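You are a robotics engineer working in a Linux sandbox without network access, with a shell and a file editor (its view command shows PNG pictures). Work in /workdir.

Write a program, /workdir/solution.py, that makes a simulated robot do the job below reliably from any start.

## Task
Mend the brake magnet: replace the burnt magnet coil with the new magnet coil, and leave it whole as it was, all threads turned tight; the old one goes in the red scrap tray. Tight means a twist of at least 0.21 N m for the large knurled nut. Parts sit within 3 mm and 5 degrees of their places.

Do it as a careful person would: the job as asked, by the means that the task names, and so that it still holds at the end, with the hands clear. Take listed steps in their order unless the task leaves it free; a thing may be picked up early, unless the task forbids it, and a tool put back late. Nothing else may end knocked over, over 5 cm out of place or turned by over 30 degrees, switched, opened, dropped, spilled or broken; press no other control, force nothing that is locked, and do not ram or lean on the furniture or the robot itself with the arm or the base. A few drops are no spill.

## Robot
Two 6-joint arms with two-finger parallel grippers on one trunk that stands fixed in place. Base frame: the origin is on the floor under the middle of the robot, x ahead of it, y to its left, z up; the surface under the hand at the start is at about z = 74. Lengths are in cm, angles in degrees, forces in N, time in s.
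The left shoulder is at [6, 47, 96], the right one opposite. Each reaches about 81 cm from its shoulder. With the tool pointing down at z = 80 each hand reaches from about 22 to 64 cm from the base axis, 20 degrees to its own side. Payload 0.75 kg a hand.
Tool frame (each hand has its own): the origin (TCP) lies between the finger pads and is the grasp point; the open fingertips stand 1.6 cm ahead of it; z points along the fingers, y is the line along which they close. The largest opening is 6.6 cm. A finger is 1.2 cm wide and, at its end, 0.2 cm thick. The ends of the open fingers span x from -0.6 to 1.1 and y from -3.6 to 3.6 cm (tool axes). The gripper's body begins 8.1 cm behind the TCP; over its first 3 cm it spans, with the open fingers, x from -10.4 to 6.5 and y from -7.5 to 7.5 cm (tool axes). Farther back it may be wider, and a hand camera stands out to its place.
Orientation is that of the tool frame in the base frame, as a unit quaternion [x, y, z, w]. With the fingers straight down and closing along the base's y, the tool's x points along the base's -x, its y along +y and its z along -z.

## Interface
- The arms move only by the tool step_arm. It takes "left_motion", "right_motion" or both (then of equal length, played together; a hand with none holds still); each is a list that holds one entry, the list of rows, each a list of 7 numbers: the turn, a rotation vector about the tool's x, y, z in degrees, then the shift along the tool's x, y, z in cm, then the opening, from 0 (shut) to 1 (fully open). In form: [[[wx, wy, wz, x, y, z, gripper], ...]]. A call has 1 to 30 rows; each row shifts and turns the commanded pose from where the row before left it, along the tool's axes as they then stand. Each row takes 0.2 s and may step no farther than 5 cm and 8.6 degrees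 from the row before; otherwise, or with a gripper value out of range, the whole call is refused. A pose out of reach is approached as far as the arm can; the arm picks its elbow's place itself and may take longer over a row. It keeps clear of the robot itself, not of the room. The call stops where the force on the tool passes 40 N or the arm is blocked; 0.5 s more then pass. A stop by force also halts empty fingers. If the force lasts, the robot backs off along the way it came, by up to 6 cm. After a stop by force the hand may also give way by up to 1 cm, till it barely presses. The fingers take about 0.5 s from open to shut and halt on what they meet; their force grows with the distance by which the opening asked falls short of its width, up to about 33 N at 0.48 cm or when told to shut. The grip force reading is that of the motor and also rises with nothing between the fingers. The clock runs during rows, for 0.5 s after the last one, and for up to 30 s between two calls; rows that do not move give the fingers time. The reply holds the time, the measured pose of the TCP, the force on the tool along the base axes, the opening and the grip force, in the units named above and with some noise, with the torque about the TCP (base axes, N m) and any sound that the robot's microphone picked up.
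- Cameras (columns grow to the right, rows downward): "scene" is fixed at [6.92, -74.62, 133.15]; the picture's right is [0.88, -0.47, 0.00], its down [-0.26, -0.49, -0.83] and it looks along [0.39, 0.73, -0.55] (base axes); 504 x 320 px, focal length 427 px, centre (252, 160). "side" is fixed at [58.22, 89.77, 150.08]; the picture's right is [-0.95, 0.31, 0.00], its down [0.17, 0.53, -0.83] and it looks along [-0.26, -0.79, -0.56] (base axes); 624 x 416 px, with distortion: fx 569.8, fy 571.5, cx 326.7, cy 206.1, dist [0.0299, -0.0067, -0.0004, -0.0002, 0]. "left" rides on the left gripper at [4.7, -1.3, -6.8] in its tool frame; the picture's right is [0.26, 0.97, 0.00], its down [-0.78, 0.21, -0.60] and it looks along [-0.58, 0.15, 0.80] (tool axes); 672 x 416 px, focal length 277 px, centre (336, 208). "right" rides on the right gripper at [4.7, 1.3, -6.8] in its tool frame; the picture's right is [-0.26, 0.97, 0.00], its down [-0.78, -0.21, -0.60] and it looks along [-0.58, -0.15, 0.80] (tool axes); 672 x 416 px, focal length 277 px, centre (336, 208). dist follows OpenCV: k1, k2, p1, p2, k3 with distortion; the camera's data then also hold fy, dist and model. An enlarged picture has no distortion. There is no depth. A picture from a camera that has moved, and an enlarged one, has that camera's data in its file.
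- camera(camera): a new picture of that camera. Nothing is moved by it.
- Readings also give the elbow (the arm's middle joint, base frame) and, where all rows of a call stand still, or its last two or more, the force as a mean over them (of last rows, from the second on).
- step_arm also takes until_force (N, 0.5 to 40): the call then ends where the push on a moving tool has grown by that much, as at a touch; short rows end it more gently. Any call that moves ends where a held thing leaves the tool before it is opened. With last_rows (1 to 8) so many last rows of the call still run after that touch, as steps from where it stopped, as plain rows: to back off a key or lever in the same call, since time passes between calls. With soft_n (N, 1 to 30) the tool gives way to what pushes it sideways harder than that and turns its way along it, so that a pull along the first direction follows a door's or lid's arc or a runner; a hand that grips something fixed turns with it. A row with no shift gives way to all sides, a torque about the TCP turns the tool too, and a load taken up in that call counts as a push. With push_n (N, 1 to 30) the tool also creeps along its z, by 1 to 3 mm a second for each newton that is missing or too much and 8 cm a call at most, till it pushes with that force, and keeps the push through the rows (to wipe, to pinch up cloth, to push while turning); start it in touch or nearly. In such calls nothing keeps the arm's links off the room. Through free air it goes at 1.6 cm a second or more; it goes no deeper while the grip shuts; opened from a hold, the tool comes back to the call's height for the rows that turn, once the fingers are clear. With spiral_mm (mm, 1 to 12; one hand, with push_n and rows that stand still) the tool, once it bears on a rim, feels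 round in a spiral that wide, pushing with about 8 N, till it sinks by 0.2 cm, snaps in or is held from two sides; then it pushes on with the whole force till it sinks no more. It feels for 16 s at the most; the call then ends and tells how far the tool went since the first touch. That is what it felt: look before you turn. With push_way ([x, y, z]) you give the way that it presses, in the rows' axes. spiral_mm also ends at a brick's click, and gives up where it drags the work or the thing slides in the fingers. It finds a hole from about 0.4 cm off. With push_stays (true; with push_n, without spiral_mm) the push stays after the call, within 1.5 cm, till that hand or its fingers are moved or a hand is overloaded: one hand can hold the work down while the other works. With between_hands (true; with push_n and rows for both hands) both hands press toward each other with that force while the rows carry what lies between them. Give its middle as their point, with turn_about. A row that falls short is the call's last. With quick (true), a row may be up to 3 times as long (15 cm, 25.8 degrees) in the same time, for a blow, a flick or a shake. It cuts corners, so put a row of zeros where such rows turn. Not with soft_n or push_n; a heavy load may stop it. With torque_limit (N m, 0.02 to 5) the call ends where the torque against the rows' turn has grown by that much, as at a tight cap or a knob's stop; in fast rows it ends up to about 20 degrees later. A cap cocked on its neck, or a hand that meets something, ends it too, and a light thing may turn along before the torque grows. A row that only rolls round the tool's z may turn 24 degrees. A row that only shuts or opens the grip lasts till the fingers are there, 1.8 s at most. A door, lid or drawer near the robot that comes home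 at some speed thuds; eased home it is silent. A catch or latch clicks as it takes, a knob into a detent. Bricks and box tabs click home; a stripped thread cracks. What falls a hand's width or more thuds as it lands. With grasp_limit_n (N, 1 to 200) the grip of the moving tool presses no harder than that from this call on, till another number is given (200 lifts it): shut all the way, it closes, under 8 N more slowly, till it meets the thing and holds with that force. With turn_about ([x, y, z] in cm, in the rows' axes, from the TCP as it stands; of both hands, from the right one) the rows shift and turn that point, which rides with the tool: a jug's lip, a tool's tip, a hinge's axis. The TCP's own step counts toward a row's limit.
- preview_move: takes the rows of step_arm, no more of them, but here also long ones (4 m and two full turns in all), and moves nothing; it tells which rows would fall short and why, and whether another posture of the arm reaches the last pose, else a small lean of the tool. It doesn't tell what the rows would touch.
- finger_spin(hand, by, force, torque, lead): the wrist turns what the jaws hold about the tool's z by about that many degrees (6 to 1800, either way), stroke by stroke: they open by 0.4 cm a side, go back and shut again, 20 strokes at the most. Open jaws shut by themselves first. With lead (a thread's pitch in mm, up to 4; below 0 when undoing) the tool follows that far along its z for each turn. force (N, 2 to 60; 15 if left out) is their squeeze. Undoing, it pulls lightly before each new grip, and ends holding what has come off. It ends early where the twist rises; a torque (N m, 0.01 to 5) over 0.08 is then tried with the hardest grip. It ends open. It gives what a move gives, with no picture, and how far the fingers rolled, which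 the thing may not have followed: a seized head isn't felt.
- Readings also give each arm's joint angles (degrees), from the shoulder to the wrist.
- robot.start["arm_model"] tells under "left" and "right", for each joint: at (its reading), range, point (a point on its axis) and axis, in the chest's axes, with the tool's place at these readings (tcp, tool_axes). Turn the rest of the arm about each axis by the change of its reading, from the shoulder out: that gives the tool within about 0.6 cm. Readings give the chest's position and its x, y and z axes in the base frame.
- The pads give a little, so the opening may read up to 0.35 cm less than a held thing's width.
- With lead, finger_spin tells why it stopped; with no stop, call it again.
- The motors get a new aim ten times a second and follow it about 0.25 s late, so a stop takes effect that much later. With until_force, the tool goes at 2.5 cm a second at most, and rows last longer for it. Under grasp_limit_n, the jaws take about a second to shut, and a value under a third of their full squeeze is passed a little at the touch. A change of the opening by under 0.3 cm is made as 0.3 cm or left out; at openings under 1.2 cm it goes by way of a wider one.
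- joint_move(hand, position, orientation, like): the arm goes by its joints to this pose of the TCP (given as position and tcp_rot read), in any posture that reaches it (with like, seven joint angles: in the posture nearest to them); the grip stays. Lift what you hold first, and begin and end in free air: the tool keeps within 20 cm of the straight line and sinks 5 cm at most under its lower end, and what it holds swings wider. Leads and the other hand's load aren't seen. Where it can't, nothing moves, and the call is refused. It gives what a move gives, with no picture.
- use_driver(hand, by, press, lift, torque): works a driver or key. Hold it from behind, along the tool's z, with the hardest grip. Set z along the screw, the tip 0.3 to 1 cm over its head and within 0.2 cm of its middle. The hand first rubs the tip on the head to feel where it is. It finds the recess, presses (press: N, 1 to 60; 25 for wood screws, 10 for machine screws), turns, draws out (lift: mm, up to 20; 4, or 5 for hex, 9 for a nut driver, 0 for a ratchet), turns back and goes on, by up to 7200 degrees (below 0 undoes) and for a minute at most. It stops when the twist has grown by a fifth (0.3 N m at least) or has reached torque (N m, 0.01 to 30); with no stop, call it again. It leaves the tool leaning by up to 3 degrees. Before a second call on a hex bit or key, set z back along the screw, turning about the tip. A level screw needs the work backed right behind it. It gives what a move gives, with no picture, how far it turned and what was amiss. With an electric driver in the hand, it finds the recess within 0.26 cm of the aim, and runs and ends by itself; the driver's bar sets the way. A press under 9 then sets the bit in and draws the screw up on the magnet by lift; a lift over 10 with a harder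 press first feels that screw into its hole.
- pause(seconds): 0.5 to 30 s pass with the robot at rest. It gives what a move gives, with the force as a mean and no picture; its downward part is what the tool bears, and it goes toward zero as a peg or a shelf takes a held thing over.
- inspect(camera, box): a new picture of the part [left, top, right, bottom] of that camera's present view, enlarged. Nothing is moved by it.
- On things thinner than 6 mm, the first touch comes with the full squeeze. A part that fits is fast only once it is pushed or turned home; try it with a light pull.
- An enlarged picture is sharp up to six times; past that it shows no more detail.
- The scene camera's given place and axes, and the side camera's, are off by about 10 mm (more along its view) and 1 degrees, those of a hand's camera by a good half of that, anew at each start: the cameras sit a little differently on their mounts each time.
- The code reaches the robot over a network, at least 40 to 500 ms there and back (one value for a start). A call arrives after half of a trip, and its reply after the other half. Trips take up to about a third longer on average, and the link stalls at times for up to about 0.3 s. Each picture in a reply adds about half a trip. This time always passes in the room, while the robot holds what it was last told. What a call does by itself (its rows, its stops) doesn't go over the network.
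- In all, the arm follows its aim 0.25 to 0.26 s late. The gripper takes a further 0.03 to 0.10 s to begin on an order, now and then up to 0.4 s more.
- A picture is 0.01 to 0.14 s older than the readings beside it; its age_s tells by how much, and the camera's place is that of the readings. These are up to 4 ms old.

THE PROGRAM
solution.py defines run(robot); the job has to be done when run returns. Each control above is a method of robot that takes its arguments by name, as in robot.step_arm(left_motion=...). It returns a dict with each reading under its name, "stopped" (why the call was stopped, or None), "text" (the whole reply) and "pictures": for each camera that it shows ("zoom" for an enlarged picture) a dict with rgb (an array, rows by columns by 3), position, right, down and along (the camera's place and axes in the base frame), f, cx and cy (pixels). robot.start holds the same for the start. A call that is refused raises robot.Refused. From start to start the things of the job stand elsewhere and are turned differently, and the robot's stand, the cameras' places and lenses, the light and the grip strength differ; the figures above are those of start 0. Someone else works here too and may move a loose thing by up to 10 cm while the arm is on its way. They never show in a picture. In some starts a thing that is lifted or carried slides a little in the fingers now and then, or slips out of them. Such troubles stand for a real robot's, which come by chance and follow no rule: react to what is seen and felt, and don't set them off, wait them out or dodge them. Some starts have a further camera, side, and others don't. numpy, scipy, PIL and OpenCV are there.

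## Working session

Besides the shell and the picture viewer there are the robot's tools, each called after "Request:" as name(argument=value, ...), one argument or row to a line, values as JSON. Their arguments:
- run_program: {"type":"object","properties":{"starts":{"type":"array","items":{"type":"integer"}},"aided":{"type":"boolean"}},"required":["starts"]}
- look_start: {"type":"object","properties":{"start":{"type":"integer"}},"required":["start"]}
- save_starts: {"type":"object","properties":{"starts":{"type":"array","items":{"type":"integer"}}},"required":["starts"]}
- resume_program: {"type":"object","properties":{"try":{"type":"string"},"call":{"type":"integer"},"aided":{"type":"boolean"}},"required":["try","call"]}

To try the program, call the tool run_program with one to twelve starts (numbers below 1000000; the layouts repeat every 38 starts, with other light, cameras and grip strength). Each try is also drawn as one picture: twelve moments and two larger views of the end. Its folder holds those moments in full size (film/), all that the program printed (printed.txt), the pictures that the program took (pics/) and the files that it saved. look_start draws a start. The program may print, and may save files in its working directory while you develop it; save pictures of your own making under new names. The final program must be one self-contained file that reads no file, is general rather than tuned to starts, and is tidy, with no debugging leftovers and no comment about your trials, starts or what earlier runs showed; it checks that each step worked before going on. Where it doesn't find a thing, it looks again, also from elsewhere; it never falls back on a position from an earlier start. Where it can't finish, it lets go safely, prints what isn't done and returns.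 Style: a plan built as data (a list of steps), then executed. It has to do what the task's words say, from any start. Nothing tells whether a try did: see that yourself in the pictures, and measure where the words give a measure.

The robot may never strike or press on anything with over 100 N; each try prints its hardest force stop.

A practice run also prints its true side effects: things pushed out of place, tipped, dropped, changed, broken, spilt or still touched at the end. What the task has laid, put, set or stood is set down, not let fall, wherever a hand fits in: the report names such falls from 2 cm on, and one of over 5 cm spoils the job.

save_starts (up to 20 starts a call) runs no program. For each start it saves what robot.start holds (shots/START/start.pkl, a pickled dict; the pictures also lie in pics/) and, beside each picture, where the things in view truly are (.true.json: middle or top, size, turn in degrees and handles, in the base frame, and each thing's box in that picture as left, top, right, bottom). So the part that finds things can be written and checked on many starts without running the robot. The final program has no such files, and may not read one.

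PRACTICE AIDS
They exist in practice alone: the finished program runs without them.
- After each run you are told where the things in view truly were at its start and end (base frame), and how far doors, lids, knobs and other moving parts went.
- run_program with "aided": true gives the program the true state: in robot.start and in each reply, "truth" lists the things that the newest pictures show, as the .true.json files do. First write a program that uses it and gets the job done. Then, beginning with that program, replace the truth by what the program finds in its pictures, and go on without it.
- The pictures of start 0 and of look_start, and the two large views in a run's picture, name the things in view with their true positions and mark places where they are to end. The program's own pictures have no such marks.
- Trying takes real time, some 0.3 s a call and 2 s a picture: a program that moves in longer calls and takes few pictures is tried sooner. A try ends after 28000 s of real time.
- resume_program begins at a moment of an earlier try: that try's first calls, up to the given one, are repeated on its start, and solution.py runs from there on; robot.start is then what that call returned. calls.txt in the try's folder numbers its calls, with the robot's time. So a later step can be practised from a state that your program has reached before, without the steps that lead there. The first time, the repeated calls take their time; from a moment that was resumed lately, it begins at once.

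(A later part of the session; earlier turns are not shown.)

```bash
cd /workdir && cat src/a_base.py src/b_parts.py
```

```text
"""Mend the brake magnet: nut off, yoke plate off, coils swapped, plate and nut back on.

The arm's readings are a few degrees off, so every grasp and every fit is steered by the hand
camera: edge models of the parts are fitted to its pictures, which also calibrates the arm.
Lengths are in cm and angles in radians unless a name or a call says degrees.
"""
from contextlib import suppress
from dataclasses import dataclass, replace
from itertools import accumulate, combinations, compress, cycle, islice, product

import cv2
import numpy as np
from numpy.linalg import inv, norm
from scipy import ndimage
from scipy.optimize import lsq_linear
from scipy.spatial.transform import Rotation

DEG = np.pi / 180
BENCH_Z = 74.0
FULL_OPENING = 6.6
TIP = 1.6  # the fingertips stand this far ahead of the TCP


class Trouble(Exception):
    """A step could not be done, or its check failed; it is worth another try."""


class Missing(Exception):
    """A thing could not be found from anywhere."""


# ---------------------------------------------------------------- geometry

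def pose(position=(0, 0, 0), turn=(0, 0, 0)):
    """A 4 x 4 pose from a position and a rotation vector or matrix."""
    m = np.eye(4)
    turn = np.array(turn, float)
    m[:3, :3] = turn if turn.ndim == 2 else cv2.Rodrigues(turn)[0]
    m[:3, 3] = position
    return m


def upright(x, y, z, yaw=0.0):
    return pose((x, y, z), (0, 0, yaw))


def spun(m, angle):
    return m @ pose(turn=(0, 0, angle))


def lifted(m, height):
    return pose((0, 0, height)) @ m


def axes_pose(position, columns):
    u, _, v = np.linalg.svd(np.array(columns, float).T)
    return pose(position, u @ v)


def moved(m, points):
    return np.asarray(points, float) @ m[:3, :3].T + m[:3, 3]


def turn_of(m):
    return Rotation.from_matrix(m[:3, :3]).as_rotvec()


def yaw_of(m):
    return np.arctan2(m[1, 0], m[0, 0])


def tilt_of(m):
    return np.arccos(np.clip(m[2, 2], -1, 1))


def wrap(angle):
    return (angle + np.pi) % (2 * np.pi) - np.pi


def heading(angle):
    return np.array([np.cos(angle), np.sin(angle)])


def tool_pose(position, yaw, lean=0.0):
    """Fingers down, closing across the heading yaw, and leaning out along it."""
    return upright(*position, yaw) @ pose(turn=(0, np.pi - lean, 0))


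def half_leaning(tool):
    """The tool turned about halfway toward pointing straight down."""
    return pose(tool[:3, 3], pose(turn=np.cross(tool[:3, 2], (0, 0, -0.55)))[:3, :3] @ tool[:3, :3])


# ---------------------------------------------------------------- shapes of the parts

class Box:
    def __init__(self, x, y, z):
        self.low, self.high = np.array([x, y, z], float).T
        pairs = combinations(product(x, y, z), 2)
        self.edges = [line(a, b) for a, b in pairs if np.count_nonzero(np.subtract(a, b)) == 1]

    def outline(self, eye):
        return self.edges

    def span(self, start, way):
        """Where rays enter and leave the body."""
        a, b = (self.low + 0.02 - start) / way, (self.high - 0.02 - start) / way
        return np.minimum(a, b).max(1), np.maximum(a, b).min(1)


class Cylinder:
    def __init__(self, radius, z):
        self.radius, self.z = radius, z
        self.rims = [circle(radius, height) for height in z]

    def outline(self, eye):
        yield from self.rims
        distance = norm(eye[:2])
        if distance > self.radius:
            for side in (-1, 1):
                foot = self.radius * heading(np.arctan2(eye[1], eye[0]) + side * np.arccos(self.radius / distance))
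                yield line([*foot, self.z[0]], [*foot, self.z[1]])

    def span(self, start, way):
        off = start[:, :2]
        a, b = (way[:, :2] ** 2).sum(1), (off * way[:, :2]).sum(1)
        root = np.sqrt(b * b - a * ((off ** 2).sum(1) - (self.radius - 0.02) ** 2))
        ends = (np.add(self.z, (0.02, -0.02))[:, None] - start[:, 2]) / way[:, 2]
        return np.maximum((-b - root) / a, ends.min(0)), np.minimum((root - b) / a, ends.max(0))


class Marks:
    """Edges that hide nothing, such as the rim of a bore."""

    def __init__(self, *curves):
        self.curves = curves

    def outline(self, eye):
        return self.curves

    def span(self, start, way):
        return np.ones(len(start)), np.zeros(len(start))


def line(a, b, spacing=0.2):
    """Points along an edge, each with the edge's direction."""
    a, way = np.array(a, float), np.subtract(b, a)
    count = max(1, round(norm(way) / spacing))
    points = a + np.outer(np.arange(count) + 0.5, way / count)
    return np.c_[points, np.tile(way / norm(way), (count, 1))]


def circle(radius, z, x=0.0):
    count = int(20 + 16 * radius)
    c, s = heading(np.arange(count) * 2 * np.pi / count)
    return np.c_[x + radius * c, radius * s, z + 0 * c, -s, c, 0 * c]


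def rim(radius, z, x=0.0):
    return Marks(circle(radius, z, x))


def finger_edges(opening):
    """The outlines of both fingertips in the tool frame."""
    edges = (((-0.17, 0.01, 1.45), (-1.19, 0.30, -1.4)), ((0.90, 0.29, 1.38), (1.34, 1.25, -0.8)),
             ((0.0, 0.0, TIP), (0.73, 0.0, TIP)))
    return [Marks(*(line(*(np.add(ends, (0, opening / 2, 0)) * (1, side, 1)), spacing=0.1)
                    for ends in edges for side in (-1, 1)))]


def both_sides(points, opening=0.0):
    return np.array([np.add(points, (0, opening / 2, 0)) * (1, side, 1) for side in (-1, 1)])


# Points round one side of the hand, in the tool frame; those of a finger count y from its pad.
FINGER_IN_VIEW = [(-0.2, -0.08, 1.7), (0.95, -0.08, 1.7), (0.95, 0.3, 1.7), (1.6, 1.6, -1.4),
                  (2.4, 3.2, -3.0), (2.4, 0.4, -3.0), (-2.3, 0.5, -4.4), (0.0, 9.0, -3.0)]
FINGER = [(-0.15, 0.2, TIP), (0.9, 0.2, TIP), (-0.7, 0.9, 0.1), (1.2, 0.9, 0.1), (-1.2, 1.6, -1.4), (1.5, 1.6, -1.4),
          (-2.3, 3.2, -3.5), (2.4, 3.2, -3.0), (-2.3, 0.5, -3.5), (2.4, 0.5, -3.0)]
PALM = [(5.5, 1.5, -6.3), (6.5, 1.5, -8.1), (3, 7.5, -8.1), (-3.5, 7.5, -8.1), (0, 2, -7), (-7, 2.5, -10),
        (-10.4, 2.5, -8.3), (-12, 2.5, -11), (4, 4, -14), (-4, 4, -14), (4, 4, -21), (-4, 4, -21)]


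# ---------------------------------------------------------------- the things of the job

@dataclass(frozen=True)
class Pinch:
    """A way to grip a part: a point of it, the point of the tool that is brought there, and the width."""
    point: tuple
    pad: tuple
    width: float
    by_ends: bool = False

    @property
    def opening(self):
        return min(self.width + 1.7, FULL_OPENING)

    def hold(self, yaw, lean):
        """The part's pose in the tool frame."""
        across = spun(pose(self.point, (0, np.pi / 2, 0)), np.pi / 2) if self.by_ends else pose(self.point)
        return pose(self.pad) @ inv(across @ tool_pose((0, 0, 0), yaw, lean))


@dataclass(frozen=True, eq=False)
class Part:
    """Its origin lies at its underside, on the stud's axis; x points to the dowel pin."""
    name: str
    shapes: list
    middle: tuple
    size: float  # the radius of the patch that it makes from above
    rings: tuple  # (radius, height, colour) of circles on its surface
    round: bool = False
    two_sided: bool = False  # the same either way up
    rests: tuple = ((0, 0),)  # (tilt, roll) in degrees at which it can lie on a level top
    leans: tuple = ()  # the same for some ways to lean on something
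    seat: float = 0.0  # its height on the frame
    weight: float = 0.0  # N
    pinches: tuple = ()  # the first is the one for work at the frame
    play: tuple = (0,)  # degrees by which the hand may be turned from the frame's x when it sits there
    most_lean: float = 24 * DEG  # of the hand that draws it along the stud

    def points(self, at):
        """Points along its edges."""
        return moved(at, np.vstack([edge for shape in self.shapes for edge in shape.outline(np.zeros(3))])[:, :3])

    def resting(self, tilt, roll=0):
        """Its pose on a level top, with its middle over the top's origin; the angles are in degrees."""
        tilted = pose(turn=(roll * DEG, tilt * DEG, 0))
        return pose((*-moved(tilted, self.middle)[:2], -self.points(tilted)[:, 2].min())) @ tilted


# Colours are the mean and the spread of log(R/G), log(B/G) and log(G), counted from those of the bench.
BARE = ((0, 0, 0), (0.11, 0.08, 0.6))
IRON = ((0.12, -0.14, -0.15), (0.08, 0.06, 0.5))
STEEL = ((0.27, -0.25, 0.05), (0.06, 0.055, 0.5))
BRASS = ((0.46, -1.1, 0.1), (0.2, 0.35, 0.7))
RED = ((1.03, -0.27, -0.3), (0.3, 0.25, 0.7))
WHITE = ((0.23, -0.28, 0.7), (0.18, 0.18, 0.35))
COPPER = ((0.85, -0.75, -0.4), (0.3, 0.3, 0.7))
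SCORCHED = ((0.37, -0.32, -0.6), (0.09, 0.09, 0.5))
CHARRED = ((0.31, -0.24, -1.1), (0.085, 0.085, 0.5))

ANY_TURN = tuple(range(0, 360, 15))
STUD_TOP, PITCH, TRAY_FLOOR = 9.5, 0.15, 0.4

FRAME = Part("magnet frame",
             [Box((-5.5, 5.5), (-6.47, 6.47), (0, 2.2)), Box((3.45, 4.85), (-2.25, 2.25), (2.2, 7.35)),
              Cylinder(0.9, (2.2, 7.05)), Cylinder(0.5, (7.38, 9.42))],
             middle=(0, 0, 2.2), size=5.6, rings=((3.2, 2.2, IRON),))
TRAY = Part("scrap tray", [Box((-6.2, 6.2), (-7.2, 7.2), (0, 0.06)), Box((-6.5, 6.5), (-7.5, 7.5), (2.94, 3))],
            middle=(0, 0, 1.5), size=6.8, rings=((4.2, 3, RED),))
NUT = Part("knurled nut",
           [Cylinder(1.07, (0.03, 0.88)), Cylinder(1.57, (0.88, 2.01)), rim(0.53, 0.045), rim(0.53, 2.01)],
           middle=(0, 0, 1.3), size=1.6,
           rings=((1.25, 2.01, BRASS), (1.57, 1.7, BRASS), (1.57, 1.2, BRASS), (1.07, 0.5, BRASS), (1.3, 0.88, BRASS)),
           round=True, rests=((0, 0), (55, 0), (90, 0), (180, 0)), leans=((30, 0), (120, 0), (150, 0)),
           seat=8.41, weight=0.8, play=ANY_TURN, most_lean=5 * DEG,
           pinches=(Pinch((0, 0, 2.1), (0, 0, 0), 3.05), Pinch((0, 0, 1.44), (0.3, 0, 0.8), 3.05),
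                    Pinch((0, 0, 1.44), (0.5, 0, 1.25), 3.05), Pinch((0, 0, 1.0), (0.3, 0, 1.0), 1.95, by_ends=True)))
PLATE = Part("yoke plate", [Box((-2.2, 5.31), (-2, 2), (0, 1.03)), rim(0.57, 1.03), rim(0.38, 1.03, x=4.11)],
             middle=(1.55, 0, 0.515), size=2.8, rings=((1.5, 1.03, STEEL),), seat=7.38, weight=2.4,
             rests=((0, 0), (0, 90), (0, -90)), leans=tuple(product((-24, 0, 24), (-48, -24, 0, 24, 48))),
             pinches=(Pinch((0.8, 0, 0.28), (0.6, 0, TIP), 3.95), Pinch((2.6, 0, 0.45), (0.4, 0, TIP), 3.95)))
NEW_COIL = Part("new coil", [Cylinder(2.59, (0, 0.3)), Cylinder(2.42, (0.3, 4.72)), Cylinder(2.59, (4.72, 5.02)),
                             rim(1.01, 0), rim(1.01, 5.02)],
                middle=(0, 0, 2.51), size=2.9,
                rings=((2, 5.02, WHITE), (2, 0, WHITE), (2.42, 1.2, COPPER), (2.42, 3.8, COPPER)),
                round=True, two_sided=True, rests=((0, 0), (90, 0)), leans=((30, 0), (60, 0)),
                seat=2.2, weight=5.0, play=(-25, 0, 25, 155, 180, 205), most_lean=35 * DEG,
                pinches=(Pinch((0, 0, 4.3), (0, 0, 0), 5.0), Pinch((0, 0, 2.51), (0.3, 0, 2.0), 4.95, by_ends=True)))
BURNT_COIL = replace(NEW_COIL, name="burnt coil",
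                     rings=((2, 5.02, SCORCHED), (2, 0, SCORCHED), (2.42, 1.2, CHARRED), (2.42, 3.8, CHARRED)))
```

```bash
cd /workdir && cat src/c_vision.py src/d_arm.py
```

```text
# ---------------------------------------------------------------- fitting shapes to a picture

class Picture:
    """A pinhole picture. Poses of things are given in its camera's frame."""

    def __init__(self, data):
        self.rgb, self.f = np.asarray(data["rgb"]), data["f"]
        self.centre = np.array([data["cx"], data["cy"]]) - 0.5
        self.size = np.array(self.rgb.shape[1::-1])
        self.camera = axes_pose(data["position"], [data[k] for k in ("right", "down", "along")])
        self.covered = np.zeros(self.rgb.shape[:2], np.uint8)
        self.log = cv2.GaussianBlur(np.log(self.rgb.astype(np.float32) + 25), (0, 0), 0.9)
        self.edge_maps = {}

    def project(self, points):
        return points[..., :2] / np.maximum(points[..., 2:], 0.3) * self.f + self.centre

    def shows(self, pixels, margin=4):
        inside = ((pixels > margin) & (pixels < self.size - 1 - margin)).all(-1)
        column, row = np.clip(pixels, 0, self.size - 1).astype(int).T
        return inside & (self.covered[row, column] == 0)

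    def cover(self, points):
        hull = cv2.convexHull(self.project(points).round().astype(np.int32))
        cv2.fillConvexPoly(self.covered, hull, 1)

    def colours(self, pixels):
        """log(R/G), log(B/G) and log(G) at some pixels."""
        column, row = np.clip(pixels + 0.5, 0, self.size - 1).astype(int).T
        return np.log(np.exp(self.log[row, column]) - 20) @ np.array([[1, 0, 0], [-1, -1, 1], [0, 1, 0]])

    def edge_map(self, blur):
        """For eight directions, how surely (0 to 250) an edge that faces that way passes each pixel."""
        if not self.edge_maps:
            gx, gy = (weighted(cv2.Sobel(self.log, -1, i, 1 - i, scale=1 / 8)) for i in (1, 0))
            xx, xy, yy = (cv2.blur((a * b).sum(2), (3, 3)) for a, b in ((gx, gx), (gx, gy), (gy, gy)))
            maps = []
            for c, s in heading(np.arange(8) * np.pi / 8).T.tolist():
                across = np.sqrt(np.maximum(c * c * xx + 2 * c * s * xy + s * s * yy, 0))
                along = np.sqrt(np.maximum(xx + yy - across ** 2, 0))
                excess = np.maximum(across - 2 * along, 0)
                maps.append((250 * excess / (excess + 0.012) + 0.5).astype(np.uint8))
            self.edge_maps[0] = np.array(maps)
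        if blur not in self.edge_maps:
            self.edge_maps[blur] = np.array([cv2.GaussianBlur(m, (0, 0), blur) for m in self.edge_maps[0]])
        return self.edge_maps[blur]

    def nearest_edges(self, pixels, normals, reach):
        """Offset along each normal to the nearest clear edge, and how clear that edge is."""
        steps = np.arange(-reach - 1, reach + 2)
        profile = 0
        for shift in range(-2, 3):
            start = pixels + shift * normals[:, ::-1] * (-1, 1)
            grid = (start[:, None] + steps[:, None] * normals[:, None]).astype(np.float32)
            profile = profile + cv2.remap(self.log, grid, None, cv2.INTER_LINEAR,
                                          borderMode=cv2.BORDER_REPLICATE) / 5
        slope = norm(weighted((profile[:, 2:] - profile[:, :-2]) / 2), axis=2)
        before, at, after = slope[:, :-2], slope[:, 1:-1], slope[:, 2:]
        steps = steps[2:-2]
        merit = ((at >= before) & (at > after)) * np.minimum(at, 0.05) * np.exp(-1.4 * (steps / reach) ** 2)
        best = np.arange(len(pixels)), merit.argmax(1)
        fine = (before - after)[best] / np.minimum(2 * (before - 2 * at + after)[best], -1e-9)
        clarity = (merit[best] > 0) * np.clip((at[best] - 0.007) / 0.02, 0, 1)
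        return steps[best[1]] + np.clip(fine, -0.5, 0.5), clarity


def weighted(gradient):
    """Colour steps count for more than steps in brightness, which shadows make too."""
    return gradient - 0.42 * gradient.mean(-1, keepdims=True)


def visible_edges(picture, place, bodies, others=()):
    """Edge points in view: (points, pixels, normals).

    bodies are (shapes, pose) in the frame that place takes to the camera's; others are
    (shapes, pose) in the camera's frame and only hide things.
    """
    edges = []
    for shapes, at in bodies:
        eye = inv(place @ at)[:3, 3]
        own = np.vstack([curve for shape in shapes for curve in shape.outline(eye)])
        edges.append(np.c_[moved(at, own[:, :3]), own[:, 3:] @ at[:3, :3].T])
    points, ways = np.hsplit(np.vstack(edges), 2)
    seen = moved(place, points)
    pixels = picture.project(seen)
    along = picture.project(moved(place, points + 0.01 * ways)) - pixels
    length = norm(along, axis=1)
    keep = (seen[:, 2] > 1) & picture.shows(pixels) & (length * seen[:, 2] > 0.003 * picture.f)
    with np.errstate(all="ignore"):
        for shapes, at in [(shapes, place @ at) for shapes, at in bodies] + list(others):
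            start = moved(inv(at), seen)
            for shape in shapes:
                enter, leave = shape.span(start, inv(at)[:3, 3] - start)
                keep &= ~((enter < leave) & (leave > 0) & (enter < 1))
    return points[keep], pixels[keep], along[keep, ::-1] * (-1, 1) / length[keep, None]


class Fit:
    """Fits the pose place(x) of some bodies to a picture, x being normal with a given spread."""

    def __init__(self, picture, place, covariance, bodies, others=()):
        self.picture, self.place, self.bodies, self.others = picture, place, bodies, others
        self.root = np.linalg.cholesky(covariance)
        self.count = len(covariance)
        self.x, self.covariance = np.zeros(self.count), covariance
        self.match, self.points = 0.0, 0  # the share of the edges that were found, and how many were sought

    def linearise(self, z):
        points, pixels, normals = visible_edges(self.picture, self.place(self.root @ z), self.bodies, self.others)
        nudged = [self.picture.project(moved(self.place(self.root @ (z + step)), points))
                  for step in 1e-3 * np.eye(self.count)]
        return pixels, normals, np.stack([(p - pixels) / 1e-3 for p in nudged], -1)

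    def guesses(self, draws=900):
        """Rough fits, the best first, from an annealed random search: (score, z)."""
        pixels, normals, motion = self.linearise(np.zeros(self.count))
        self.points = len(pixels)
        if len(pixels) < 20:
            return []
        pixels, normals, motion = (a[::len(pixels) // 150 + 1] for a in (pixels, normals, motion))
        facing = np.round(np.arctan2(normals[:, 1], normals[:, 0]) * 8 / np.pi).astype(int) % 8
        flat = motion.reshape(-1, self.count)
        random = np.random.default_rng(0)
        z = random.normal(size=(10 * draws // 3, self.count))
        for blur in (5, 5, 2.5, 2.5, 1, 1):
            at = np.clip(pixels + (z @ flat.T).reshape(len(z), -1, 2) + 0.5, 0, self.picture.size - 1).astype(int)
            score = self.picture.edge_map(blur)[facing, at[..., 1], at[..., 0]].mean(1) - 0.5 * (z * z).sum(1)
            order = np.argsort(-score)[:draws // 30]
            best = list(zip(score[order], z[order]))
            spread = np.linalg.cholesky(inv(flat.T @ flat / len(pixels) / blur ** 2 + 4 * np.eye(self.count)))
            steps = 0.6 * random.normal(size=(draws, self.count)) @ spread.T
            z = np.vstack([z[order], np.repeat(z[order], 30, 0) + steps])
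        return best

    def refine(self, z):
        for reach in (6, 4, 3, 3):
            pixels, normals, motion = self.linearise(z)
            if len(pixels) < 20:
                return
            slope = np.einsum("nc,nck->nk", normals, motion)
            offset, clarity = self.picture.nearest_edges(pixels, normals, reach)
            step = np.zeros(self.count)
            for width in np.geomspace(reach / 2, 0.8, 5):
                weight = clarity / (1 + ((slope @ step - offset) / width) ** 2) ** 2 / 2
                information = slope.T @ (weight[:, None] * slope) + np.eye(self.count)
                step = np.linalg.solve(information, slope.T @ (weight * offset) - z)
            z = z + step
        match = np.mean(clarity * (abs(slope @ step - offset) < 0.9)) - 0.003 * max(0, z @ z - 20)
        if match > self.match:
            self.x, self.match, self.points = self.root @ z, match, len(pixels)
            self.covariance = self.root @ inv(information) @ self.root.T

    def sketch(self):
        """A quick and rough solution."""
        for score, z in self.guesses(120)[:1]:
            self.x, self.match = self.root @ z, score / 250
        return self

    def solve(self):
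        for _, z in self.guesses()[:30:15] + [(0, np.zeros(self.count))]:
            self.refine(z)
        return self


# ---------------------------------------------------------------- one arm with its camera

JOINTS = [0, 1, 3, 4, 5, 6]  # the third reading is not a joint of this arm
OFFSET_SPREAD = np.array([0.8, 0.7, 1.0, 2.5, 2.5, 2.5]) * DEG  # of true joint angles about the readings
LEAST_ELBOW = 35 * DEG  # a straighter arm follows badly, and reads its friction as a great force
WRIST = (0, 0, -20)  # in the tool frame
STRAIGHT = Rotation.from_euler("y", np.pi / 2)  # the tool in the forearm's frame, with the wrist at rest
EASY_REACH = 57.5  # from the shoulder to the wrist
EASY_BURDEN, MOST_BURDEN = 1150, 1180  # N cm that the shoulder lifts with ease, and at all
MOST_TWIST = 155 * DEG
BARRED = 100  # the effort that stands for a pose that can't be taken
STILL = (0,) * 6
TRAVEL_Z = BENCH_Z + 17  # with the TCP this high, whatever it holds passes over the magnet


class Lead:
    """A Kalman filter that learns how far the command must lead the soft joints.

    Its state is the drift of the command (turn, shift), each joint's sag and each joint's friction.
    """
    DRIFT = np.r_[[0.5 * DEG] * 3, [0.3] * 3]
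    GIVE = 0.0022 * DEG  # of a joint, for each N cm of load

    def __init__(self):
        self.state = np.r_[[0] * 6, 0, -0.7, -0.1, 0, 0, 0, 0.15, 0.85, 0.33, 0.12, 0.18, 0.1] * DEG
        spread = np.r_[0.1, 0.4, 0.3, 0.2, 0.2, 0.2, 0.1, 0.2, 0.1, 0.1, 0.1, 0.1] * DEG
        self.covariance = np.diag(np.r_[self.DRIFT, spread] ** 2)

    def predict(self, chain, way, weight):
        """The lead at a posture that the joints reach going the given ways."""
        tool, axes, pivots = chain
        self.spread = inv(np.c_[axes, np.cross(axes, (40, 0, 90) - pivots)].T)
        self.terms, self.way = np.c_[self.spread, np.eye(6), np.diag(way)], way
        return self.terms @ self.state + self.GIVE * weight * np.cross(axes, tool[:3, 3] - pivots)[:, 2]

    def correct(self, miss):
        """Learns from how far the joints fell short with the lead last predicted."""
        self.covariance += np.diag(np.r_[0.1 * self.DRIFT, [0.04 * DEG] * 6, [0] * 6] ** 2)
        noise = self.spread @ np.diag(0.3 * self.DRIFT) ** 2 @ self.spread.T
        noise += np.diag(np.where(self.way == 0, 10 * DEG, 0.14 * DEG) ** 2)
        gain = self.covariance @ self.terms.T @ inv(self.terms @ self.covariance @ self.terms.T + noise)
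        self.state += gain @ np.clip(miss, -2.5 * DEG, 2.5 * DEG)
        self.covariance -= gain @ self.terms @ self.covariance

    def restart(self):
        self.state[:6] = 0
        self.covariance[:6, :6] += np.diag(self.DRIFT ** 2)


class Arm:
    def __init__(self, robot, name, both):
        self.robot, self.name, self.both = robot, name, both
        start, model = robot.start, robot.start["arm_model"][name]
        chest = axes_pose(start["chest position"], start["chest axes"])
        self.zero = np.array(model["at"])[JOINTS] * DEG
        self.pivots = moved(chest, np.array(model["point"])[JOINTS])
        axes = np.array(model["axis"])[JOINTS] @ chest[:3, :3].T
        self.axes = axes / norm(axes, axis=1, keepdims=True)
        self.screws = np.array([np.r_[np.c_[np.cross(np.eye(3), axis), np.cross(pivot, axis)], np.zeros((1, 4))]
                                for axis, pivot in zip(self.axes, self.pivots)])
        self.zero_tool = chest @ axes_pose(model["tcp"], model["tool_axes"])
        self.shoulder = self.pivots[1]
        self.upper, self.fore = norm(np.diff(self.pivots[[1, 2, 4]], axis=0), axis=1)
        self.side = np.sign(self.shoulder[1])
        self.offsets, self.offsets_covariance = np.zeros(6), np.diag(OFFSET_SPREAD ** 2)
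        self.lead = Lead()
        self.grip = 1.0
        self.held = self.pinch = self.hold = None  # a part, how it is gripped, and its pose in the tool frame
        self.missed = []  # tool poses at which it has failed to take the part in hand
        self.bench_colour = None
        self.read(start)
        self.command = self.forward(self.joints)
        self.first_picture = Picture(start["pictures"][name])
        self.mount = self.find_mount(self.first_picture)  # the camera in the tool frame

    # ------------------------------------------------------------ kinematics

    def links(self, joints):
        """How far each link has moved from where the arm's model has it."""
        angles = (joints - self.zero)[:, None, None]
        turns = np.eye(4) + np.sin(angles) * self.screws + (1 - np.cos(angles)) * (self.screws @ self.screws)
        return list(accumulate(turns, np.matmul))

    def forward(self, joints):
        return self.links(joints)[-1] @ self.zero_tool

    def chain(self, joints):
        """The tool's pose, and the joints' axes and pivots."""
        links = np.array(self.links(joints))
        axes, pivots = (np.einsum("nij,nj->ni", links[:, :3, :3], own) for own in (self.axes, self.pivots))
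        return links[-1] @ self.zero_tool, axes, pivots + links[:, :3, 3]

    def shortfall(self, goal, joints, lever, point=(0, 0, 0)):
        """The way left to a goal and its Jacobian, a turn counting as a shift at the end of a lever."""
        m, axes, pivots = self.chain(joints)
        return (np.r_[lever * turn_of(goal @ inv(m)), moved(goal, point) - moved(m, point)],
                np.c_[lever * axes, np.cross(axes, moved(m, point) - pivots)].T)

    def inverse(self, goal, joints):
        """The readings at which the tool is truly at the goal; where a joint gives out, it leans to get there."""
        least = np.full(6, -np.inf)
        least[1:3] = (joints[1], LEAST_ELBOW - 10 * DEG) if self.stalled else (-np.inf, LEAST_ELBOW)
        for _ in range(60):
            error, jacobian = self.shortfall(goal, joints + self.offsets, 4, self.point)
            step = lsq_linear(np.r_[jacobian, 0.2 * np.eye(6)], np.r_[error, STILL], (least - joints, np.inf), "bvls").x
            joints = joints + step * min(1, 0.3 / (abs(step).max() + 1e-12))
            if abs(step).max() < 1e-5:
                break
        return joints

    def posture(self, tools):
        """The wrist's distance from the shoulder at some tool poses, and the angles that lead to the hand.

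        These are the forearm's bearing and slope, and the wrist's roll, bend and twist.
        """
        reach = tools[..., :3, 3] + tools[..., :3, :3] @ WRIST - self.shoulder
        (x, y, z), stretch = reach.T, norm(reach, axis=-1)
        slope = np.arccos(np.minimum((self.fore ** 2 + stretch ** 2 - self.upper ** 2) / (2 * self.fore * stretch), 1))
        forearm = np.stack([np.arctan2(y, x), slope - np.arcsin(z / stretch)], -1)
        wrist = Rotation.from_euler("ZY", forearm).inv() * Rotation.from_matrix(tools[..., :3, :3]) * STRAIGHT.inv()
        return stretch, np.concatenate([forearm, wrist.as_euler("XYX")], -1)

    def burden(self, tools, weight):
        """The moment that the shoulder bears at some tool poses, from the arm and a weight in the hand."""
        hand, wrist = (norm(tools[..., :2, :] @ (*point, 1) - self.shoulder[:2], axis=-1)
                       for point in ((0, 0, 0), WRIST))
        elbow = wrist - self.fore * np.cos(self.posture(tools)[1][..., 1])
        return 8.7 * (elbow + wrist) + (3.1 + weight) * hand

    def strain(self, tools, rise, weight):
        """How ill some tool poses suit the arm, which has to lift a weight from them too."""
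        stretch, angles = self.posture(tools)
        roll, bend, twist = abs(angles.T[2:])
        stretch = np.maximum(stretch, self.posture(lifted(tools, rise))[0])
        lean = np.arccos(np.clip(-tools[:, 2, 2], -1, 1))
        barred = (roll > 75 * DEG) | (bend < 25 * DEG) | (bend > 120 * DEG) | (twist > MOST_TWIST)
        return (1.5 * np.maximum(stretch - EASY_REACH, 0) ** 2 + (lean / (12 * DEG)) ** 1.5 + twist / (60 * DEG)
                + (np.maximum(self.burden(tools, weight) - EASY_BURDEN, 0) / 12) ** 2 + BARRED * barred)

    def bearing(self, place):
        x, y = place[:2] - self.shoulder[:2]
        return np.arctan2(y, x)

    @property
    def twist(self):
        """How far the hand is rolled from facing away from the shoulder."""
        return self.posture(self.tool)[1][-1]

    def read(self, reply):
        """Takes the joint readings, which are rounded, and betters them by the tool's pose."""
        measured = pose(reply[self.name + "_position"], Rotation.from_quat(reply[self.name + "_tcp_rot"]).as_matrix())
        joints = np.array(reply[self.name + "_joint angles"])[JOINTS] * DEG
        error, jacobian = self.shortfall(measured, joints, 10)
        self.joints = joints + np.linalg.solve(jacobian.T @ jacobian + 10 * np.eye(6), jacobian.T @ error)
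        self.opening = reply[self.name + "_gripper_width"]
        force = reply[self.name + "_force"]
        self.pull = max(-force[2], norm(force) / 2)  # a stretched arm reads much of a pull as a level force
        self.torque = -measured[:3, 2] @ reply[self.name + "_ft_torque"]  # against tightening

    @property
    def tool(self):
        """Where the tool truly is, as far as the pictures have told."""
        return self.forward(self.joints + self.offsets)

    @property
    def point(self):
        """The point of the tool that is steered: the underside of what it holds, else between the pads."""
        return self.hold[:3, 3] if self.held else (0, 0, 1)

    @property
    def loaded(self):
        """Whether what it took is still between the fingers."""
        return bool(self.held) and self.opening > self.pinch.width / 2

    @property
    def stalled(self):
        """Whether it holds a load so far out that the shoulder can't rise."""
        return bool(self.held) and self.burden(self.tool, self.held.weight) > MOST_BURDEN

    def grips(self, pinch):
        return self.grip == 0 and abs(self.opening - pinch.width) < 0.6

    # ------------------------------------------------------------ motion

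    def play(self, rows, **options):
        """Runs rows at the present grip; tells whether a torque limit ended them. Any other stop is a trouble."""
        rows = [[*map(float, row), self.grip] for row in rows]
        for first in range(0, len(rows), 30):
            reply = self.robot.step_arm(**{self.name + "_motion": [rows[first:first + 30]]}, **options)
            self.read(reply)
            if reply["stopped"]:
                for arm in self.both:
                    arm.restart(reply)
                if "torque grew" in reply["stopped"]:
                    return True
                raise Trouble(reply["stopped"].split(";")[0])
        if "out of reach" in reply["text"]:
            self.restart(reply)
        return False

    def restart(self, reply):
        """A stop makes the measured pose the commanded one."""
        self.read(reply)
        self.command = self.forward(self.joints)
        self.lead.restart()

    def go(self, *goals, pace=2.5, learn=True, press=0.0):
        """Moves straight through true poses, bearing down by press; learn tells that nothing is touched."""
        rows, wanted, weight = [], self.joints, (self.held.weight if self.held else 0) - press
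        for goal in goals:
            before, wanted = wanted, self.inverse(goal, wanted)
            way = np.sign(wanted - before) * (abs(wanted - before) > 0.03 * DEG)
            ordered = wanted + self.lead.predict(self.chain(wanted), way, weight)
            step, self.command = inv(self.command) @ self.forward(ordered), self.forward(ordered)
            turn, shift = turn_of(step), step[:3, 3]
            straightening = min(before[2], 60 * DEG) - wanted[2]
            count = int(max(norm(shift) / pace, norm(turn) / (8 * DEG), straightening / (4 * DEG))) + 1
            rows += [np.r_[turn / DEG, moved(pose(turn=-turn * k / count), shift)] / count for k in range(count)]
        self.play(rows + [STILL])
        if learn:
            self.lead.correct(wanted - self.joints)

    def settle(self, goal, within, slack=0.1, tries=6):
        """Corrects until the tool is near its goal, with some more slack in height; returns the miss."""
        best = self.forward(self.inverse(goal, self.joints) + self.offsets)
        for _ in range(tries):
            miss = moved(self.tool, self.point) - moved(best, self.point)
            askew = norm(turn_of(best @ inv(self.tool))) > 0.5 * DEG + within / 10
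            if norm(miss[:2]) < within and abs(miss[2]) < within + slack and not askew:
                break
            self.go(goal)
        return moved(self.tool, self.point) - moved(goal, self.point)

    def draw_in(self):
        """Frees a stalled shoulder: the elbow raises the load and the wrist swings it inward."""
        self.go(lifted(self.tool, max(0, TRAVEL_Z - 1 - self.tool[2, 3])), pace=1.5, learn=False)
        inward = (EASY_BURDEN - self.burden(self.tool, self.held.weight)) / 7 * heading(self.bearing(self.tool[:, 3]))
        self.go(pose((*inward, 1)) @ self.tool, pace=1.5, learn=False)

    def beside(self, tool):
        """The tool moved to the nearer side, and back as far as it leans, to see past what it holds."""
        back = pose((*-6 * tool[:2, 2], 2))
        return min((back @ tool @ pose((0, aside, 0)) for aside in (-6, 6)),
                   key=lambda m: norm(m[:3, 3] - self.shoulder))

    def travel(self, goal):
        """Up, across and down, turning the hand the way round that its wrist allows."""
        if self.stalled:
            self.draw_in()
        start = self.tool
        up, over = (lifted(m, max(0, TRAVEL_Z - m[2, 3])) for m in (start, goal))
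        angles = self.posture(np.array([up, over]))[1].mean(0)
        turn = Rotation.from_euler("ZY", angles[:2]) * Rotation.from_euler("XYX", angles[2:]) * STRAIGHT
        middle = pose((up[:3, 3] + over[:3, 3]) / 2, turn.as_matrix())
        way = [middle, over, goal] if goal[2, 3] < TRAVEL_Z else [middle, goal]
        self.grip = 0.0 if self.held else 1.0
        self.go(*([up] + way if start[2, 3] < TRAVEL_Z else way), pace=3.5)

    def set_opening(self, width):
        self.grip = min(1.0, width / FULL_OPENING)
        self.play([STILL] * 2)

    def roll(self, angle, opening, rise=0.0, pace=23 * DEG, **options):
        """Sets the opening, backs off by rise and turns the tool about its own axis; a positive angle tightens."""
        rows = [STILL] * 2 * (self.grip != opening / FULL_OPENING) + [(0, 0, 0, 0, 0, -rise)] * (rise > 0)
        self.grip, self.command = opening / FULL_OPENING, self.command @ pose((0, 0, -rise), (0, 0, angle))
        count = int(abs(angle) / pace) + 1
        return self.play(rows + [(0, 0, angle / count / DEG, 0, 0, 0)] * count, **options)

    # ------------------------------------------------------------ sight

    def find_mount(self, picture):
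        """Finds how the camera sits on the hand from the outlines of the fingers."""
        fingers = [(finger_edges(self.opening), np.eye(4))]
        spread = np.diag(np.r_[[0.45] * 3, [0.5 * DEG] * 3] ** 2)
        given = inv(self.tool) @ picture.camera
        fits = [Fit(picture, lambda x, ahead=ahead: inv(given @ pose(x[:3] + (0, 0, ahead), x[3:])),
                    spread, fingers).solve() for ahead in np.linspace(-2.4, 2.4, 9)]
        best = max(fits, key=lambda fit: fit.match)
        return inv(best.place(best.x))

    def doubt_offsets(self):
        self.offsets_covariance = self.offsets_covariance + np.diag(OFFSET_SPREAD ** 2) / 2

    def look(self, around=None):
        """A picture from the hand; enlarged on the given points of the base frame, if any."""
        if around is None:
            data = self.robot.camera(camera=self.name)["pictures"][self.name]
        else:
            size = self.first_picture.size
            pixels = self.first_picture.project(moved(inv(self.tool @ self.mount), around))
            low, high = np.clip([pixels.min(0) - 15, pixels.max(0) + 15], 0, size)
            half = np.clip(((high - low) / size).max(), 0.4, 1) * size / 2
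            middle = np.clip((low + high) / 2, half, size - half)
            box = np.r_[middle - half, middle + half].round().astype(int).tolist()
            data = self.robot.inspect(camera=self.name, box=box)["pictures"]["zoom"]
        picture = Picture(data)
        for finger in both_sides(FINGER_IN_VIEW, self.opening):
            picture.cover(moved(inv(self.mount), finger))
        return View(self, picture)
```

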